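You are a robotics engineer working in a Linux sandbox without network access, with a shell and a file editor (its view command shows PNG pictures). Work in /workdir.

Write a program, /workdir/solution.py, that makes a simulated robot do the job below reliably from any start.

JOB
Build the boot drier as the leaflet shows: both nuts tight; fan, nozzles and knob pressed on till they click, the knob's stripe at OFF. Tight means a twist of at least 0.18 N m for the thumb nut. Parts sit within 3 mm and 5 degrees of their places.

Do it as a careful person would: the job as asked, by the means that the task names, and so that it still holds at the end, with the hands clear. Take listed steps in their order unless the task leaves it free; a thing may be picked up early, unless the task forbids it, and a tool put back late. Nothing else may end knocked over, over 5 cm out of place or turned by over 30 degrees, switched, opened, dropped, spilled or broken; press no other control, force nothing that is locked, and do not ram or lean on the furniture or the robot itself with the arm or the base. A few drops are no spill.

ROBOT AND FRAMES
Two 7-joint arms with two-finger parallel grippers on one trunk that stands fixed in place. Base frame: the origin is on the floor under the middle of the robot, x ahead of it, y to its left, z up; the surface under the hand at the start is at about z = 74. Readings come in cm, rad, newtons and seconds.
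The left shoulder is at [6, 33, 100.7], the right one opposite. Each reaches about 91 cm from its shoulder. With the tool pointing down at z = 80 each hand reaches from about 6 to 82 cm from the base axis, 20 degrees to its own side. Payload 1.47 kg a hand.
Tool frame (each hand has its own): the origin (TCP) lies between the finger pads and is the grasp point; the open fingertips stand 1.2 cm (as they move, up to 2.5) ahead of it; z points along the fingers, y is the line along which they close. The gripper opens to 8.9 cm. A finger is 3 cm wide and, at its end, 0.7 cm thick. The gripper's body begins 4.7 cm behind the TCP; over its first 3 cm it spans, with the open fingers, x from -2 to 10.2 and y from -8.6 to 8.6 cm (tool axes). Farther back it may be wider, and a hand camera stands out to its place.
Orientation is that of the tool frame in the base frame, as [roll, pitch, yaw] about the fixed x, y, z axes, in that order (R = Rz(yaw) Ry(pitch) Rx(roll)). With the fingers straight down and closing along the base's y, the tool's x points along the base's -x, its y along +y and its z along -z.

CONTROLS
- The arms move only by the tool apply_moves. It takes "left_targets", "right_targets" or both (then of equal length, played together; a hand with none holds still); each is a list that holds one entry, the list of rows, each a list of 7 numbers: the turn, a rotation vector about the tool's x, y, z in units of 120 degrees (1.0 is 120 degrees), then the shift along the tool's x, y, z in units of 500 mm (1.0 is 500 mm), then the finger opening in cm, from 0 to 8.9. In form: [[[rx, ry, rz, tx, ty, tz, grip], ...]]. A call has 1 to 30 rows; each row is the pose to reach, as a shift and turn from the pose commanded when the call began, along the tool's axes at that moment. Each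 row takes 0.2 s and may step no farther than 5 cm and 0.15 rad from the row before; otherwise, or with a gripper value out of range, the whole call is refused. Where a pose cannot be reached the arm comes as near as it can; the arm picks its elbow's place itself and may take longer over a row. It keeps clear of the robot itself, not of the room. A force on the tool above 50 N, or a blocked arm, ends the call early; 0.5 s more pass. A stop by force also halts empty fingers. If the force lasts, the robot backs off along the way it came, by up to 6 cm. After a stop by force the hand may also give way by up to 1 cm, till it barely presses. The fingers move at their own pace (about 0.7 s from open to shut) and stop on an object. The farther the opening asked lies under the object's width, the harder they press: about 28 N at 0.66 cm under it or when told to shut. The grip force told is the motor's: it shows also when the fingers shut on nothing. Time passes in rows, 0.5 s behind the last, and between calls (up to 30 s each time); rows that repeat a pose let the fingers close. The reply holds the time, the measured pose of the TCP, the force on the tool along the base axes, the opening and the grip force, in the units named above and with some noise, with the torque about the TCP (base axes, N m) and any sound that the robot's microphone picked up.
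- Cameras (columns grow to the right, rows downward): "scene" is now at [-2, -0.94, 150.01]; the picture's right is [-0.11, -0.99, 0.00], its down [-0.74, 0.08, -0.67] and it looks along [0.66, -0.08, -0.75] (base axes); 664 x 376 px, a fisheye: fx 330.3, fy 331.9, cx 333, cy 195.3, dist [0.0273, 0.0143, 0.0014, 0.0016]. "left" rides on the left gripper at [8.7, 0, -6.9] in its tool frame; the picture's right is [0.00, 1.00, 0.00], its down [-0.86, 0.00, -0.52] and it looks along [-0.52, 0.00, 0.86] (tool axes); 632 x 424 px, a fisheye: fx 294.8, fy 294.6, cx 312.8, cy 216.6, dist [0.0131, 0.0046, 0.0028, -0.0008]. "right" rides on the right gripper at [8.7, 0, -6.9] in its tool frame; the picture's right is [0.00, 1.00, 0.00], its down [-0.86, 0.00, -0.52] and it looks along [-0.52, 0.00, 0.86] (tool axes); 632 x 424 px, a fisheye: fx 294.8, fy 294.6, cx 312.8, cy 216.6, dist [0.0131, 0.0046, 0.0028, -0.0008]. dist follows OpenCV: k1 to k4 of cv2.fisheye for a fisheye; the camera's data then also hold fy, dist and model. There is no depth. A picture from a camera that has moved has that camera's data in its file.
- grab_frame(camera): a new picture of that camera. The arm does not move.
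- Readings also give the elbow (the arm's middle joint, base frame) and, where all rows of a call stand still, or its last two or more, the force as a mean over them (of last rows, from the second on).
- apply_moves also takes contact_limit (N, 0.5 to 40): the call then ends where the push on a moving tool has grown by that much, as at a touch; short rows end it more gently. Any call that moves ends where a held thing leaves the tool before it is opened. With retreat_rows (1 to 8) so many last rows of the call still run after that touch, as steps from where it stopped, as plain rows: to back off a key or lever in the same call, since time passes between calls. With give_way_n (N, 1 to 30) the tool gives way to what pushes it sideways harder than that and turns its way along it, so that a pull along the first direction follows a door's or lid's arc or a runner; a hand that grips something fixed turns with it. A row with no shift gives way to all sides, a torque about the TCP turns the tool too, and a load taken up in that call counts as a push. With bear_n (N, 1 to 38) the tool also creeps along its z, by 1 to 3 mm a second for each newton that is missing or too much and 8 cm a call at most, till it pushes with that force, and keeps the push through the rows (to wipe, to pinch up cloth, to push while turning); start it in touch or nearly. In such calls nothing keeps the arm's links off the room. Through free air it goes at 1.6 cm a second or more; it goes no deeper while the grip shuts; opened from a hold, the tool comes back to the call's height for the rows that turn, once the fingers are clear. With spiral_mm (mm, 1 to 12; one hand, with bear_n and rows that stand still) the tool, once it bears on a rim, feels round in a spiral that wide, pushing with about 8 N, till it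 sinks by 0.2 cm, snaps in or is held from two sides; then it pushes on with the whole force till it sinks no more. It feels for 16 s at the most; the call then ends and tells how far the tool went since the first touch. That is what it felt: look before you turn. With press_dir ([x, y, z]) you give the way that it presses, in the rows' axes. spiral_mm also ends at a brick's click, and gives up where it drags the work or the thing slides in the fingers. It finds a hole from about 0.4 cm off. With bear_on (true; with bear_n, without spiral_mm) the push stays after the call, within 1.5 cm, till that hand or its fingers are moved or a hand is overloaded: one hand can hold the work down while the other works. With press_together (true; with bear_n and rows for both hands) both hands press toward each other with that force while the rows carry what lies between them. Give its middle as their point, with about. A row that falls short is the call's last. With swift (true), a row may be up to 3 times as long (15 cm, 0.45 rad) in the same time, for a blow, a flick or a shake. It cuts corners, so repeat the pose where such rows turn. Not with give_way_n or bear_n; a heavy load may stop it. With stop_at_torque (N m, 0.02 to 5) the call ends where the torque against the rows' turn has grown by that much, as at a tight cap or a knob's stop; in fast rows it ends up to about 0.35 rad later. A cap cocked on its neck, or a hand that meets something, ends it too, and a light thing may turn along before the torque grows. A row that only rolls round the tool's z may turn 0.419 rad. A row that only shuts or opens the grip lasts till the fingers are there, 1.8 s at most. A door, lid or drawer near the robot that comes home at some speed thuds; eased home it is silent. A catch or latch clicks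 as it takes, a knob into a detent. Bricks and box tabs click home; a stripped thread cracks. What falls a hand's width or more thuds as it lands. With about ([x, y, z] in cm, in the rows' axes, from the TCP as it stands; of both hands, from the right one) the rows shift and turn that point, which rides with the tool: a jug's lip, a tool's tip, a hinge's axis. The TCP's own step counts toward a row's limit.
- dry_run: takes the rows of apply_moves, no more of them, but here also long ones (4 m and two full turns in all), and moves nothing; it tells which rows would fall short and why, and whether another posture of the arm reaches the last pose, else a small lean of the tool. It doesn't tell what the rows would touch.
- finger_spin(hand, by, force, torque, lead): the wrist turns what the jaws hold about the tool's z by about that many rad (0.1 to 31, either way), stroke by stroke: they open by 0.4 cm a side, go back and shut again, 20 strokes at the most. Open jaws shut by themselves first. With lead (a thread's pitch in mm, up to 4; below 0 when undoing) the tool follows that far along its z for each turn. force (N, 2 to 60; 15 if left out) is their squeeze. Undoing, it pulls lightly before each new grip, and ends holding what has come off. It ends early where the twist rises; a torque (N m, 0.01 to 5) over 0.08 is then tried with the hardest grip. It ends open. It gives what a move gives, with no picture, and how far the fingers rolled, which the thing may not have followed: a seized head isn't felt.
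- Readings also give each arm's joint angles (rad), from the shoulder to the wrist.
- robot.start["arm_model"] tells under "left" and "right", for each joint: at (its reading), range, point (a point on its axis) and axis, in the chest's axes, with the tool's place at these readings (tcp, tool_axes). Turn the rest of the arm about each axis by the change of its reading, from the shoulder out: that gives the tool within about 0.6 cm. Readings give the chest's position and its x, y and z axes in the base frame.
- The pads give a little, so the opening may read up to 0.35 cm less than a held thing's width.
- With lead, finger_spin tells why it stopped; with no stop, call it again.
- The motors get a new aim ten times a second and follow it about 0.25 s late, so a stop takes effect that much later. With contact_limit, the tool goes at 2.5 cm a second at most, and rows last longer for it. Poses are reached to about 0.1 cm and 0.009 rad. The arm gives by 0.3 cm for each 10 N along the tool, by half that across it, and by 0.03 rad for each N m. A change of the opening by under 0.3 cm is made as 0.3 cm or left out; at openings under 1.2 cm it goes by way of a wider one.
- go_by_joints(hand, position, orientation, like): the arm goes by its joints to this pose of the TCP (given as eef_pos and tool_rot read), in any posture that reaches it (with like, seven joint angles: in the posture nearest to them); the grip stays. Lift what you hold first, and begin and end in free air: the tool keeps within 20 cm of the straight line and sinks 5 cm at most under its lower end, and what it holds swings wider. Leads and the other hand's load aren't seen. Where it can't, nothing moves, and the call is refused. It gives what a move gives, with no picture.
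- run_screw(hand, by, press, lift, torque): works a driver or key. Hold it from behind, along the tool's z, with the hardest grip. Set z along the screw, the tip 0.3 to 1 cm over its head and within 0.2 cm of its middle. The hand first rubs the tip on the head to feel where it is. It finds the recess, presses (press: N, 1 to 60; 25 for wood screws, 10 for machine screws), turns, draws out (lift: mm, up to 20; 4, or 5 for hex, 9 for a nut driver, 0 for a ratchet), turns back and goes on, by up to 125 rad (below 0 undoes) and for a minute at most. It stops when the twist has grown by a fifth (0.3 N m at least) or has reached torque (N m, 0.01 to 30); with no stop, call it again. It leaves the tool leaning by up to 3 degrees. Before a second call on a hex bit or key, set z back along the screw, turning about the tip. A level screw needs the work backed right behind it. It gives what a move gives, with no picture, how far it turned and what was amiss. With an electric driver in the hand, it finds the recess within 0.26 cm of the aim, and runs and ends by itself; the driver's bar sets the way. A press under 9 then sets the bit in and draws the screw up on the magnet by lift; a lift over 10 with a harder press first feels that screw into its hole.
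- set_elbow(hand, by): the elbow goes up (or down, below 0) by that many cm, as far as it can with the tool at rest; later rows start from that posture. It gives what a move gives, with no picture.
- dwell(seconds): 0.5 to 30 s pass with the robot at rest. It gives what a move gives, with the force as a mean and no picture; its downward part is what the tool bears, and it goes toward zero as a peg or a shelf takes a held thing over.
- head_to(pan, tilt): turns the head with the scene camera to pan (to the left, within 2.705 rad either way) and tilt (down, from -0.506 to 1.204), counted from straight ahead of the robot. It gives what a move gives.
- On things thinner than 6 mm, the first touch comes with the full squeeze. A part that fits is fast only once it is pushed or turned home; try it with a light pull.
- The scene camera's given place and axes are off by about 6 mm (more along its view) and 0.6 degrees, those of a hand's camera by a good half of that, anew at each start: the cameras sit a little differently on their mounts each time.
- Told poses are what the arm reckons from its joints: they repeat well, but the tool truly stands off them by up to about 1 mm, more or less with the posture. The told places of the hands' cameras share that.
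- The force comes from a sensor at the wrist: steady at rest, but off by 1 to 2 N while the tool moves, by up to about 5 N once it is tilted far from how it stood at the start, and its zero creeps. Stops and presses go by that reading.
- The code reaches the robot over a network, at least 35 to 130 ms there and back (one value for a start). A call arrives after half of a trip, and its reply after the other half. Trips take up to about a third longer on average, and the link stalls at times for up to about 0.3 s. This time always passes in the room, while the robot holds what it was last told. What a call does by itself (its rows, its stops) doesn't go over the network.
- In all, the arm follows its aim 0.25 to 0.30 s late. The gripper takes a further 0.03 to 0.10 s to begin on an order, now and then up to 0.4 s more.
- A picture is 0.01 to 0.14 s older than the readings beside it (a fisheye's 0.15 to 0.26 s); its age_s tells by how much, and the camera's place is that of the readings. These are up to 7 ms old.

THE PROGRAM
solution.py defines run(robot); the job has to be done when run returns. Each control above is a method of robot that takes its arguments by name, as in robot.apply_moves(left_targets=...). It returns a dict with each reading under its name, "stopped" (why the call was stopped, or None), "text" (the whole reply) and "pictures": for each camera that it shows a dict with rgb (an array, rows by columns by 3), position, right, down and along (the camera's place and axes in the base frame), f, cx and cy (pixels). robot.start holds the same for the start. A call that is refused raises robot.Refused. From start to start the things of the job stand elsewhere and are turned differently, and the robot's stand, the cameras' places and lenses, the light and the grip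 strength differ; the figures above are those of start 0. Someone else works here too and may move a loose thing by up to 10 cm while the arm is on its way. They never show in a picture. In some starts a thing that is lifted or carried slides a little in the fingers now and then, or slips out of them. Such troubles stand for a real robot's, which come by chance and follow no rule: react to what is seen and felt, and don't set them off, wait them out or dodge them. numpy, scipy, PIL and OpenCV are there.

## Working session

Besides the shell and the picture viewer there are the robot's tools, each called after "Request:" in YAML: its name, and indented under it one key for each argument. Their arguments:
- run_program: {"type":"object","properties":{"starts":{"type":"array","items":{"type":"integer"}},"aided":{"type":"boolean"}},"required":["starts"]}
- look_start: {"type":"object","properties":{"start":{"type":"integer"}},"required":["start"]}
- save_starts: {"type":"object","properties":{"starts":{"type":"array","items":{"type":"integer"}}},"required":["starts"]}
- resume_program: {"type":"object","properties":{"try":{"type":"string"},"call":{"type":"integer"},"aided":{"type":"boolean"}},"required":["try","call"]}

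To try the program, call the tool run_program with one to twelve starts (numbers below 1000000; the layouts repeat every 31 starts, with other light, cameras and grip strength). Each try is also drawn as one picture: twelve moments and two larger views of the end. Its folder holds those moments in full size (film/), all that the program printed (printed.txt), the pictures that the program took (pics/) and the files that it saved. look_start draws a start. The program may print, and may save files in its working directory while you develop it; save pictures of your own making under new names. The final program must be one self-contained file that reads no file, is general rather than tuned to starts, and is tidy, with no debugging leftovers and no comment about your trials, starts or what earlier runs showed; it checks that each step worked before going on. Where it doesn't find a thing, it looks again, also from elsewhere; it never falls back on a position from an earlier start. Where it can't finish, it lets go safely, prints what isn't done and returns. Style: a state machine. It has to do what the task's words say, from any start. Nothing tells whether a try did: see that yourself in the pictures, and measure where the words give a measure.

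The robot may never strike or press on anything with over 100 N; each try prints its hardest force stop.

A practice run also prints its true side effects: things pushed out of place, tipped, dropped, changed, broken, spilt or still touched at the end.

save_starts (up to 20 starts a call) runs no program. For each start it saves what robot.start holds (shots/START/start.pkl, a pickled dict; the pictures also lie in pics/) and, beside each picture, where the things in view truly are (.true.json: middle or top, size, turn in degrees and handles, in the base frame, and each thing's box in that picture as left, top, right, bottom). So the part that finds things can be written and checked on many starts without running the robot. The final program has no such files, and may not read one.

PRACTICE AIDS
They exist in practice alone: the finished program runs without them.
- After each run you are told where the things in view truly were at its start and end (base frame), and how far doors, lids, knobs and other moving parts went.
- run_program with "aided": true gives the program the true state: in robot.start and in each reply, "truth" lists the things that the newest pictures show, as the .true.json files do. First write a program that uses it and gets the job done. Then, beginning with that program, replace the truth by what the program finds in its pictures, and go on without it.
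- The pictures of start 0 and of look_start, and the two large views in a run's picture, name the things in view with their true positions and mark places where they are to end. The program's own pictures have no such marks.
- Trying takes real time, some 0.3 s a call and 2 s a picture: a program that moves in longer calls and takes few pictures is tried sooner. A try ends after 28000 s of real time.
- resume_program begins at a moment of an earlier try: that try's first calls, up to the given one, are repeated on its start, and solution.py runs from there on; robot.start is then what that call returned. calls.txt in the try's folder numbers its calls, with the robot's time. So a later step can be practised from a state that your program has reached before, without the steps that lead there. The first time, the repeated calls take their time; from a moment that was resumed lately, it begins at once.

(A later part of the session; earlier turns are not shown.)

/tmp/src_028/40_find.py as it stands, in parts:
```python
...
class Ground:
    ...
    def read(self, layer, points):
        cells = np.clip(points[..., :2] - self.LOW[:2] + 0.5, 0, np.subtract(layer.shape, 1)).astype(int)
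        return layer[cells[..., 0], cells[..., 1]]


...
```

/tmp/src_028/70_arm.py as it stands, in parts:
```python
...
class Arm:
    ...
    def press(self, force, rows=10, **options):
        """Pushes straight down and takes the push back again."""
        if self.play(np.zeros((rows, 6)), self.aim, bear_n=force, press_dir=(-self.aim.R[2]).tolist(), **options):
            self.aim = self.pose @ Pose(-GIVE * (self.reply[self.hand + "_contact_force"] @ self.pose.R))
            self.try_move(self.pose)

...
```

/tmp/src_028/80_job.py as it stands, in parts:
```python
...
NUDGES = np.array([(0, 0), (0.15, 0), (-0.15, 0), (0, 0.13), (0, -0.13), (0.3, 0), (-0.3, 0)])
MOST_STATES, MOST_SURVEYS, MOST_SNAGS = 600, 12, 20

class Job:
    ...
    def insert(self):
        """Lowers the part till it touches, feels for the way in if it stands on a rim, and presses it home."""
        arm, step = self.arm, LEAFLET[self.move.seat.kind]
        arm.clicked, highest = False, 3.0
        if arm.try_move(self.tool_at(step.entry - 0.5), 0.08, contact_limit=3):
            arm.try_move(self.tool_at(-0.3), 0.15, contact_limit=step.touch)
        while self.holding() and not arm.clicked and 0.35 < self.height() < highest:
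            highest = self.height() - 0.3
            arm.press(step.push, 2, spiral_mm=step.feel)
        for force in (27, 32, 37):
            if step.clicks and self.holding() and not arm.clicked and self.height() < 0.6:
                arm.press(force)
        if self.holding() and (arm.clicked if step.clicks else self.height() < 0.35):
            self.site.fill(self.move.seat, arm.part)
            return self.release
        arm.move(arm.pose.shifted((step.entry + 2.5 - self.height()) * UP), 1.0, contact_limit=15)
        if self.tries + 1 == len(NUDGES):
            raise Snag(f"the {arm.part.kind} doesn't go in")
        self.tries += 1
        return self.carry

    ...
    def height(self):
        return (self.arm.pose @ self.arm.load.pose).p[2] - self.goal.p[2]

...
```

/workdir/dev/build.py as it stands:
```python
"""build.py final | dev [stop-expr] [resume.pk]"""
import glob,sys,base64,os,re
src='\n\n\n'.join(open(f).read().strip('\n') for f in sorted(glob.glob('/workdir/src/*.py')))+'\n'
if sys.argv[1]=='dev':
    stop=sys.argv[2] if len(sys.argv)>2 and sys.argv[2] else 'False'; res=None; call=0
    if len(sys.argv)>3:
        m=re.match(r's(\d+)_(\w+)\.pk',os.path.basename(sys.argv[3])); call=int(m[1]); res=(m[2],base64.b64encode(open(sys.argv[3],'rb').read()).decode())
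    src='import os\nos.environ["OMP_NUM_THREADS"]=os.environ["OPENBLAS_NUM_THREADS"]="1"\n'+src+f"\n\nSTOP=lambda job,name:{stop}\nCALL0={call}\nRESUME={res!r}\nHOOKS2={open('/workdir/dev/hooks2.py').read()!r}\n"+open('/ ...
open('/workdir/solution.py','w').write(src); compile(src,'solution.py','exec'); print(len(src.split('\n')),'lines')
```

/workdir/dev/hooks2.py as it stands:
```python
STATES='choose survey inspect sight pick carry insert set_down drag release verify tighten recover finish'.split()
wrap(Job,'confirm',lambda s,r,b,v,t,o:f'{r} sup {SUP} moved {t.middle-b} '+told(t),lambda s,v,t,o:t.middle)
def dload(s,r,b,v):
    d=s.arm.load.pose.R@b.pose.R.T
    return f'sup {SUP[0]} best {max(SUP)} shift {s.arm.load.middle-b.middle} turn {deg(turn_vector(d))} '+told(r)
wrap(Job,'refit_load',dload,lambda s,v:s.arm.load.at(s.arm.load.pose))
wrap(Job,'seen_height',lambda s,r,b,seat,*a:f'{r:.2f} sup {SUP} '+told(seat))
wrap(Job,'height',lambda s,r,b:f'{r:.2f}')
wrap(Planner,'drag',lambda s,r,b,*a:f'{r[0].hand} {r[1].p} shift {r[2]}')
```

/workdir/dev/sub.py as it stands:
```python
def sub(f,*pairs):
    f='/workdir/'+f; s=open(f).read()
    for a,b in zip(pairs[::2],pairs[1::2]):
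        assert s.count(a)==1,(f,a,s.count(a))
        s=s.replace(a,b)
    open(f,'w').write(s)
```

```bash
cd /workdir; cat > /tmp/e.py <<'E'
exec(open('/workdir/dev/sub.py').read())
sub('src/80_job.py','''        arm.clicked, highest = False, 3.0
''','''        arm.clicked, highest = False, max(HIGH_UP, step.entry + 0.6)
''','''            arm.press(step.push, 2, spiral_mm=step.feel)
''','''            arm.press(step.push if self.height() < HIGH_UP else LIGHT_PUSH, 2, spiral_mm=step.feel)
''','''MOST_STATES, MOST''','''HIGH_UP, LIGHT_PUSH = 3.0, 3  # so high above its seat a filter stands on one end, and a firm push would swing it
MOST_STATES, MOST''')
E
python3 /tmp/e.py; python3 dev/build.py dev "NUDGES.__setitem__((0,0),0.22*(-1)**COUNT['pick']*(job.site.seats[0].done)) or COUNT['recover']>1 or (name=='sight')"
```

```text
2035 lines
```

Request:
run_program:
  starts: [89,90,80,73]
  aided: true

```text
start 89: the program ran to its end; ended at 319 s after 155 calls; force stops 0; side effects: none; picture: runs/032_start89/film.png
truly, at the start (base frame, cm): boot drier base middle [54.0, 3.2, 77.8], turned 89.0 degrees; charcoal filter middle [57.6, 35.9, 77.1], turned 5.0 degrees; charcoal filter middle [43.4, 33.6, 74.7], turned 7.0 degrees; drier cover middle [68.8, 35.2, 77.1], turned -81.0 degrees; short air tube middle [69.3, -7.7, 75.4], turned 179.0 degrees; long air tube middle [74.0, -18.5, 82.5], turned -90.0 degrees; short air tube middle [67.1, -42.4, 79.1], turned -135.0 degrees; long air tube middle [74.0, -25.5, 82.5], turned -90.0 degrees; fan wheel middle [55.1, 23.3, 76.6], turned -85.0 degrees; thumb nut middle [69.9, -36.2, 75.6], turned 163.0 degrees; thumb nut middle [60.9, -31.8, 75.6], turned -72.0 degrees; air nozzle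 middle [55.6, -16.2, 76.7], turned -137.0 degrees; air nozzle middle [46.5, -10.7, 75.7], turned 92.0 degrees; air nozzle middle [60.9, -23.8, 76.7], turned -2.0 degrees; air nozzle middle [50.7, -27.1, 76.7], turned 1.0 degrees; timer knob middle [53.3, -41.9, 75.0], turned 172.0 degrees
truly, at the end (base frame, cm): boot drier base middle [53.8, 3.2, 77.8], turned 88.0 degrees; charcoal filter middle [51.4, 9.5, 77.1], turned 88.0 degrees; charcoal filter middle [51.2, -2.9, 77.1], turned -92.0 degrees; drier cover middle [68.8, 35.2, 77.1], turned -81.0 degrees; short air tube middle [69.3, -7.7, 75.4], turned 179.0 degrees; long air tube middle [74.0, -18.5, 82.5], turned -90.0 degrees; short air tube middle [67.1, -42.4, 79.1], turned -135.0 degrees; long air tube middle [74.0, -25.5, 82.5], turned -90.0 degrees; fan wheel middle [51.3, 3.3, 77.5], turned -170.0 degrees; thumb nut middle [69.9, -36.2, 75.6], turned 163.0 degrees; thumb nut middle [60.9, -31.8, 75.6], turned -72.0 degrees; air nozzle middle [55.6, -16.2, 76.7], turned -137.0 degrees; air nozzle middle [56.3, -52.2, 75.8], turned -50.0 degrees; air nozzle middle [60.9, -23.8, 76.7], turned -2.0 degrees; air nozzle middle [50.7, -27.1, 76.7], turned 1.0 degrees; timer knob middle [53.3, -41.9, 75.0], turned 172.0 degrees
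sim 319s calls 155 cpu 87 wall 737 rss 208MB

start 90: the program ran to its end; ended at 283 s after 132 calls; force stops 0; side effects: none; picture: runs/032_start90/film.png
truly, at the start (base frame, cm): boot drier base middle [60.7, 5.2, 77.8], turned 91.0 degrees; charcoal filter middle [52.5, 40.0, 77.1], turned 0.0 degrees; charcoal filter middle [37.5, 32.9, 74.7], turned 1.0 degrees; drier cover middle [65.0, 36.0, 77.1], turned -90.0 degrees; short air tube middle [41.7, -29.7, 80.0], turned 167.0 degrees; long air tube middle [69.0, -13.5, 82.5], turned -90.0 degrees; short air tube middle [62.0, -20.5, 80.0], turned -90.0 degrees; long air tube middle [69.0, -20.5, 82.5], turned -90.0 degrees; fan wheel middle [49.0, 27.7, 76.6], turned -90.0 degrees; thumb nut middle [45.1, -37.5, 74.7], turned 106.0 degrees; thumb nut middle [60.8, -35.4, 74.7], turned 28.0 degrees; air nozzle middle [53.0, -13.0, 77.3], turned -90.0 degrees; air nozzle middle [46.0, -13.0, 77.3], turned -90.0 degrees; air nozzle middle [59.7, -26.5, 76.7], turned -96.0 degrees; air nozzle middle [47.9, -29.8, 76.7], turned 130.0 degrees; timer knob middle [51.1, -38.2, 75.0], turned 132.0 degrees
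truly, at the end (base frame, cm): boot drier base middle [60.7, 5.2, 77.8], turned 91.0 degrees; charcoal filter middle [58.0, 11.4, 77.1], turned -89.0 degrees; charcoal filter middle [58.3, -1.0, 77.1], turned 91.0 degrees; drier cover middle [65.0, 36.0, 77.1], turned -90.0 degrees; short air tube middle [41.7, -29.7, 80.0], turned 167.0 degrees; long air tube middle [69.0, -13.5, 82.5], turned -90.0 degrees; short air tube middle [62.0, -20.5, 80.0], turned -90.0 degrees; long air tube middle [69.0, -20.5, 82.5], turned -90.0 degrees; fan wheel middle [58.2, 5.2, 77.5], turned -172.0 degrees; thumb nut middle [45.1, -37.5, 74.7], turned 106.0 degrees; thumb nut middle [60.8, -35.4, 74.7], turned 28.0 degrees; air nozzle middle [53.0, -13.0, 77.3], turned -90.0 degrees; air nozzle middle [46.0, -13.0, 77.3], turned -90.0 degrees; air nozzle middle [59.7, -26.5, 76.7], turned -96.0 degrees; air nozzle middle [47.9, -29.8, 76.7], turned 130.0 degrees; timer knob middle [51.1, -38.2, 75.0], turned 132.0 degrees
sim 283s calls 132 cpu 82 wall 658 rss 207MB

start 80: the program ran to its end; ended at 280 s after 138 calls; force stops 0; side effects: none; picture: runs/032_start80/film.png
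truly, at the start (base frame, cm): boot drier base middle [56.4, -7.6, 77.8], turned -91.0 degrees; charcoal filter middle [57.5, 25.0, 77.1], turned 0.0 degrees; charcoal filter middle [43.4, 23.2, 74.7], turned -167.0 degrees; drier cover middle [70.0, 21.0, 77.1], turned -90.0 degrees; short air tube middle [67.0, -28.5, 80.0], turned -90.0 degrees; long air tube middle [74.0, -28.5, 82.5], turned -90.0 degrees; short air tube middle [68.7, -54.5, 75.4], turned 179.0 degrees; long air tube middle [74.0, -35.5, 82.5], turned -90.0 degrees; fan wheel middle [56.0, 10.6, 76.6], turned 100.0 degrees; thumb nut middle [65.1, -53.1, 74.7], turned 162.0 degrees; thumb nut middle [61.1, -40.8, 75.6], turned 106.0 degrees; air nozzle middle [60.6, -21.5, 75.7], turned 80.0 degrees; air nozzle middle [52.4, -24.2, 76.6], turned 29.0 degrees; air nozzle middle [61.9, -30.6, 76.7], turned 0.0 degrees; air nozzle middle [50.2, -37.4, 76.7], turned 19.0 degrees; timer knob middle [59.9, -52.6, 75.0], turned -26.0 degrees
truly, at the end (base frame, cm): boot drier base middle [56.4, -7.6, 77.8], turned -91.0 degrees; charcoal filter middle [59.0, -1.4, 77.1], turned 89.0 degrees; charcoal filter middle [58.9, -13.9, 77.1], turned -91.0 degrees; drier cover middle [70.0, 21.0, 77.1], turned -90.0 degrees; short air tube middle [67.0, -28.5, 80.0], turned -90.0 degrees; long air tube middle [74.0, -28.5, 82.5], turned -90.0 degrees; short air tube middle [68.7, -54.5, 75.4], turned 179.0 degrees; long air tube middle [74.0, -35.5, 82.5], turned -90.0 degrees; fan wheel middle [58.9, -7.6, 77.5], turned 71.0 degrees; thumb nut middle [65.1, -53.1, 74.7], turned 162.0 degrees; thumb nut middle [61.1, -40.8, 75.6], turned 106.0 degrees; air nozzle middle [60.6, -21.5, 75.7], turned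 80.0 degrees; air nozzle middle [52.4, -24.2, 76.6], turned 29.0 degrees; air nozzle middle [61.9, -30.6, 76.7], turned 0.0 degrees; air nozzle middle [50.2, -37.4, 76.7], turned 19.0 degrees; timer knob middle [59.9, -52.6, 75.0], turned -26.0 degrees
sim 280s calls 138 cpu 87 wall 653 rss 206MB

start 73: the program ran to its end; ended at 265 s after 130 calls; force stops 0; side effects: none; picture: runs/032_start73/film.png
truly, at the start (base frame, cm): boot drier base middle [52.0, 2.0, 77.8], turned -90.0 degrees; charcoal filter middle [47.5, 35.0, 77.1], turned 0.0 degrees; charcoal filter middle [38.1, 38.3, 77.1], turned -34.0 degrees; drier cover middle [60.0, 31.0, 77.1], turned -90.0 degrees; short air tube middle [57.0, -18.5, 80.0], turned -90.0 degrees; long air tube middle [64.0, -18.5, 82.5], turned -90.0 degrees; short air tube middle [62.6, -34.1, 80.0], turned 35.0 degrees; long air tube middle [64.0, -25.5, 82.5], turned -90.0 degrees; fan wheel middle [39.1, 21.2, 76.6], turned 25.0 degrees; thumb nut middle [58.4, -42.7, 74.7], turned 4.0 degrees; thumb nut middle [53.6, -42.2, 74.7], turned -89.0 degrees; air nozzle middle [50.2, -12.0, 75.8], turned 101.0 degrees; air nozzle middle [42.0, -15.5, 76.7], turned 41.0 degrees; air nozzle middle [48.0, -25.0, 77.3], turned -90.0 degrees; air nozzle middle [41.8, -22.9, 76.7], turned -52.0 degrees; timer knob middle [54.7, -33.1, 75.9], turned -95.0 degrees
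truly, at the end (base frame, cm): boot drier base middle [51.9, 1.9, 77.8], turned -90.0 degrees; charcoal filter middle [54.4, 8.1, 77.1], turned -90.0 degrees; charcoal filter middle [54.4, -4.3, 77.1], turned -90.0 degrees; drier cover middle [60.0, 31.0, 77.1], turned -90.0 degrees; short air tube middle [57.0, -18.5, 80.0], turned -90.0 degrees; long air tube middle [64.0, -18.5, 82.5], turned -90.0 degrees; short air tube middle [62.6, -34.1, 80.0], turned 35.0 degrees; long air tube middle [64.0, -25.5, 82.5], turned -90.0 degrees; fan wheel middle [54.4, 1.9, 77.5], turned 5.0 degrees; thumb nut middle [58.4, -42.7, 74.7], turned 4.0 degrees; thumb nut middle [53.6, -42.2, 74.7], turned -89.0 degrees; air nozzle middle [43.7, -45.6, 75.8], turned 103.0 degrees; air nozzle middle [42.0, -15.5, 76.7], turned 41.0 degrees; air nozzle middle [48.0, -25.0, 77.3], turned -90.0 degrees; air nozzle middle [41.8, -22.9, 76.7], turned -52.0 degrees; timer knob middle [54.7, -33.1, 75.9], turned -95.0 degrees
sim 265s calls 130 cpu 86 wall 636 rss 207MB
```

```bash
cd /workdir; python3 dev/build.py final; for r in $(ls -d runs/032_*); do echo "#### $r"; awk '/build_in.*filter/{f=1} f' $r/log.txt | grep -E "refit_load.*filter|== insert|contact_limit': (3|7)\}|spiral|build_in.*filter|SNAG|seen_height|height" | sed 's/q\[[^]]*\]//; s/stopped in row.*/STOP/; s/refit_load.*filter/   fit/; s/from \[.*\] SEAT//; s/  */ /g' | uniq | cut -c1-190; done
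```

```text
1929 lines
#### runs/032_start73
 build_in [0.5s] filter left tool tilt 0/0 width 1.4 open 2.6 holdcost 2.1 hold p [-0. -3.5 5.3]
 fit [54.17 8.21 84.3 ] tilt 0.3 yaw 89.9 | err [-0.03 0.01 0. ] true tilt 0 yaw -90.0
 fit [54.17 8.12 82.65] tilt 0.2 yaw 89.8 | err [-0.13 -0.08 -0.05] true tilt 0 yaw -90.0
== insert #102 207s cpu 78 wall 512
 #103 210s apply l {'contact_limit': 3} p[57.9 8.07 84.46] F[3. 0.7 0.4] w1.4 
 #104 216s apply l {'contact_limit': 7} p[57.94 8.07 80.2 ] F[2.9 0.5 3.9] w1.4 
 height [0.0s] 0.02
 seen_height [0.6s] 0.26 sup [0.56, 0.56, 0.45, 0.45, 0.44, 0.39] filter [54.44 8.07 77.12] tilt 0.1 yaw -90.1 | err [ 0.04 -0.03 0.02] true tilt 0 yaw -90.0
 build_in [0.2s] filter left tool tilt 0/0 width 1.4 open 2.6 holdcost 2.1 hold p [-0. -3.5 5.3]
 fit [54.63 -4.31 84.33] tilt 0.3 yaw 90.2 | err [-0.07 -0.01 0.03] true tilt 0 yaw -90.0
 fit [54.64 -4.32 82.64] tilt 0.5 yaw 90.2 | err [-0.06 -0.02 0.04] true tilt 0 yaw -90.0
== insert #120 243s cpu 82 wall 585
 #121 245s apply l {'contact_limit': 3} p[58.21 -4.36 84.84] F[0.3 0.1 0.5] w1.4 STOP
 height [0.0s] 4.65
 #122 255s apply l {'bear_n': 3, 'spiral_mm': 3.5} p[57.95 -4.36 80.22] F[0.4 0.4 0.4] w1.4 {'the left tool went since the first touch': [-0.24, -0.01, -4.62]} STOP
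 height [0.0s] 0.10
 seen_height [0.5s] 0.26 sup [0.56, 0.56, 0.48, 0.49, 0.46, 0.46] filter [54.41 -4.32 77.11] tilt 0.1 yaw -90.2 | err [ 0.01 -0.02 0.01] true tilt 0 yaw -90.0
#### runs/032_start80
 build_in [0.3s] filter left tool tilt 0/0 width 1.4 open 2.6 holdcost 2.1 hold p [-0. 3.5 5.3]
 fit [59.18 -1.45 84.29] tilt 0.3 yaw 89.3 | err [0.08 0.05 0.09] true tilt 0 yaw 89.0
 fit [59.3 -1.42 82.69] tilt 0.2 yaw 89.2 | err [-0. -0.02 0.09] true tilt 0 yaw 89.0
== insert #81 155s cpu 73 wall 399
 #82 157s apply l {'contact_limit': 3} p[55.83 -1.46 84.8 ] F[ 0.1 -0.1 0.3] w1.4 STOP
 height [0.0s] 4.69
 #83 169s apply l {'bear_n': 3, 'spiral_mm': 3.5} p[55.62 -1.42 80.3 ] F[-1.2 0.4 3.1] w1.4 {'the left tool went since the first touch': [-0.21, 0.05, -4.48]} 
 height [0.0s] 0.12
 seen_height [0.4s] 0.20 sup [0.68, 0.68, 0.53, 0.54, 0.54, 0.52] filter [59.11 -1.45 77.14] tilt 0.0 yaw -90.7 | err [ 0.11 -0.05 0.04] true tilt 0 yaw 89.0
 build_in [1.8s] filter left tool tilt 30/60 from [45.75 22.99 74.71] to [59.84 42.24 81.05] spot tilt 90 width 4.45 open 5.7 holdcost 1.6 hold p [ 2.32 -5.84 2.23]
 fit [57.92 40.94 84.12] tilt 90.0 yaw 123.8 | err [0.02 0.04 0.12] true tilt 90 yaw 124.0
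 #102 208s apply l {'contact_limit': 3} p[56.71 42.84 87.03] F[-0.2 0.3 -1.1] w4.48 STOP
 height [0.0s] 0.10
 build_in [0.2s] filter left tool tilt 45/45 width 1.4 open 2.6 holdcost 0.0 hold p [0. 1.27 4.77]
 fit [ 59.16 -13.84 84.35] tilt 0.4 yaw 89.2 | err [ 0.06 -0.04 0.05] true tilt 0 yaw -91.0
 fit [ 59.18 -13.75 82.68] tilt 0.1 yaw 89.3 | err [ 0.08 -0.05 0.08] true tilt 0 yaw -91.0
== insert #126 255s cpu 84 wall 599
 #127 257s apply l {'contact_limit': 3} p[ 57.93 -13.8 84.46] F[-0.1 -0.2 0. ] w1.4 STOP
 height [0.0s] 4.72
 #128 262s apply l {'bear_n': 3, 'spiral_mm': 3.5} p[ 57.84 -13.85 81.91] F[ 0.7 -0.1 -0.7] w1.4 {'the left tool went since the first touch': [-0.04, -0.06, -2.53]} STOP
 height [0.0s] 2.11
 #129 267s apply l {'bear_n': 8, 'spiral_mm': 3.5} p[ 57.7 -13.89 79.77] F[-0.2 0.2 0.6] w1.4 {'the left tool went since the first touch': [-0.11, -0.03, -1.69]} STOP
 height [0.0s] 0.02
 seen_height [0.5s] 0.05 sup [0.67, 0.67, 0.49, 0.5, 0.5, 0.5] filter [ 58.97 -13.84 77.18] tilt 0.0 yaw -90.8 | err [0.07 0.06 0.08] true tilt 0 yaw -91.0
#### runs/032_start89
 build_in [0.3s] filter left tool tilt 0/0 width 1.4 open 2.6 holdcost 2.1 hold p [-0. -3.5 5.3]
 fit [51.19 9.47 84.3 ] tilt 0.3 yaw 88.5 | err [-0.11 -0.03 0. ] true tilt 0 yaw 88.0
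 fit [51.33 9.44 82.67] tilt 0.3 yaw 88.6 | err [-0.07 0.04 -0.03] true tilt 0 yaw 88.0
== insert #99 200s cpu 73 wall 499
 #100 203s apply l {'contact_limit': 3} p[54.93 9.35 84.43] F[ 0.2 0.3 -0.7] w1.39 
 #101 209s apply l {'contact_limit': 7} p[54.95 9.37 80.18] F[1.5 1.6 4.1] w1.39 
 height [0.0s] 0.00
 seen_height [0.4s] 0.25 sup [0.65, 0.65, 0.51, 0.52, 0.5, 0.48] filter [51.49 9.45 77.11] tilt 0.0 yaw 88.6 | err [-0.01 -0.05 0.01] true tilt 0 yaw 88.0
 build_in [1.7s] filter left tool tilt 30/60 from [41.27 33.17 74.71] to [51.78 54.99 81.05] spot tilt 90 width 4.45 open 5.7 holdcost 1.6 hold p [ 2.32 -5.84 2.23]
 fit [53.95 55.03 84.17] tilt 90.0 yaw -89.7 | err [0.05 0.03 0.07] true tilt 90 yaw 91.0
 #118 242s apply l {'contact_limit': 3} p[54.03 52.65 87.05] F[-0.4 0.1 0.6] w4.47 STOP
 height [0.0s] 0.10
 build_in [0.2s] filter left tool tilt 45/45 width 1.4 open 2.6 holdcost 0.0 hold p [-0. -1.27 4.77]
 fit [51.44 -2.95 84.31] tilt 0.0 yaw -91.2 | err [ 0.04 -0.05 0.01] true tilt 0 yaw -91.0
 fit [51.37 -2.9 82.65] tilt 0.1 yaw -91.8 | err [-0.03 -0.1 0.05] true tilt 0 yaw -92.0
== insert #143 291s cpu 83 wall 672
 #144 292s apply l {'contact_limit': 3} p[50.15 -2.82 84.44] F[-0.1 0.2 1.2] w1.39 STOP
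 height [0.0s] 4.79
 #145 301s apply l {'bear_n': 3, 'spiral_mm': 3.5} p[50.06 -2.91 81.97] F[0. 0.8 0.3] w1.39 {'the left tool went since the first touch': [-0.09, -0.08, -2.46]} STOP
 height [0.0s] 2.26
 #146 305s apply l {'bear_n': 8, 'spiral_mm': 3.5} p[49.92 -2.88 79.75] F[-0.4 0.8 1.4] w1.39 {'the left tool went since the first touch': [-0.1, 0.07, -1.87]} STOP
 height [0.0s] 0.10
 seen_height [0.5s] 0.04 sup [0.56, 0.56, 0.83, 0.84, 0.83, 0.21] filter [51.61 -3.01 77.11] tilt 0.2 yaw 89.0 | err [ 0.41 -0.11 0.01] true tilt 0 yaw -92.0
#### runs/032_start90
 build_in [0.3s] filter left tool tilt 0/0 width 1.4 open 2.6 holdcost 2.1 hold p [-0. -3.5 5.3]
 fit [58.21 11.41 84.24] tilt 0.4 yaw 91.1 | err [-0.09 0.01 -0.06] true tilt 0 yaw -89.0
 fit [58.25 11.47 82.55] tilt 0.1 yaw 91.1 | err [-0.05 -0.03 -0.05] true tilt 0 yaw -89.0
== insert #77 161s cpu 66 wall 406
 #78 163s apply l {'contact_limit': 3} p[61.84 11.48 84.88] F[ 0.6 -0.2 0.8] w1.4 STOP
 height [0.0s] 4.67
 #79 173s apply l {'bear_n': 3, 'spiral_mm': 3.5} p[61.59 11.45 80.28] F[ 1.8 -0.8 1.8] w1.4 {'the left tool went since the first touch': [-0.27, -0.01, -4.61]} 
 height [0.0s] 0.17
 seen_height [0.4s] 0.24 sup [0.67, 0.67, 0.56, 0.57, 0.55, 0.55] filter [58.02 11.36 77.09] tilt 0.0 yaw 91.2 | err [ 0.02 -0.04 -0.01] true tilt 0 yaw -89.0
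 build_in [1.8s] filter left tool tilt 45/45 from [39.72 33.02 74.71] to [44.29 32.21 81.95] spot tilt 90 width 4.45 open 5.7 holdcost 2.4 hold p [2.51 7.01 2.23]
 fit [44.04 29.96 85.03] tilt 90.1 yaw -7.8 | err [ 0.04 0.06 -0.07] true tilt 90 yaw 172.0
 #98 211s apply l {'contact_limit': 3} p[46.32 29.71 89.01] F[1.3 1.5 1.6] w4.49 STOP
 height [0.0s] -0.03
 build_in [0.2s] filter left tool tilt 60/30 width 1.4 open 2.6 holdcost 0.0 hold p [-0. -0.9 5.06]
 fit [58.12 -1.02 84.4 ] tilt 0.4 yaw -88.6 | err [ 0.02 -0.02 -0.1 ] true tilt 180 yaw 92.0
 fit [58. -0.99 82.63] tilt 0.2 yaw -88.7 | err [-0. 0.01 -0.07] true tilt 180 yaw 91.0
== insert #121 259s cpu 79 wall 604
 #122 260s apply l {'contact_limit': 3} p[57.1 -1. 84.41] F[-0.4 -1.1 -0.9] w1.4 STOP
 height [0.0s] 4.62
 #123 272s apply l {'bear_n': 3, 'spiral_mm': 3.5} p[57.38 -1.06 79.75] F[-0.5 -1.3 -0.1] w1.4 {'the left tool went since the first touch': [0.3, -0.06, -4.63]} STOP
 height [0.0s] -0.03
 seen_height [0.4s] -0.03 sup [0.62, 0.62, 0.57, 0.56, 0.57, 0.55] filter [58.18 -1.01 77.12] tilt 0.0 yaw 91.1 | err [-0.12 -0.01 0.02] true tilt 180 yaw 91.0
```

```bash
cd /workdir; diff /tmp/solution_028.py solution.py; awk 'length>120' solution.py | wc -l; grep -n "open(\|pickle\|truth\|import " solution.py; cp solution.py /tmp/solution_033.py
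```

```text
1564a1565
> HIGH_UP, LIGHT_PUSH = 3.0, 3  # so high above its seat a filter stands on one end, and a firm push would swing it
1694c1695
<         arm.clicked, highest = False, 3.0
---
>         arm.clicked, highest = False, max(HIGH_UP, step.entry + 0.6)
1699c1700
<             arm.press(step.push, 2, spiral_mm=step.feel)
---
>             arm.press(step.push if self.height() < HIGH_UP else LIGHT_PUSH, 2, spiral_mm=step.feel)
0
6:import collections
7:import functools
8:import itertools
9:import operator
11:import cv2
12:import numpy as np
13:from scipy import ndimage
14:from scipy.spatial.transform import Rotation
```

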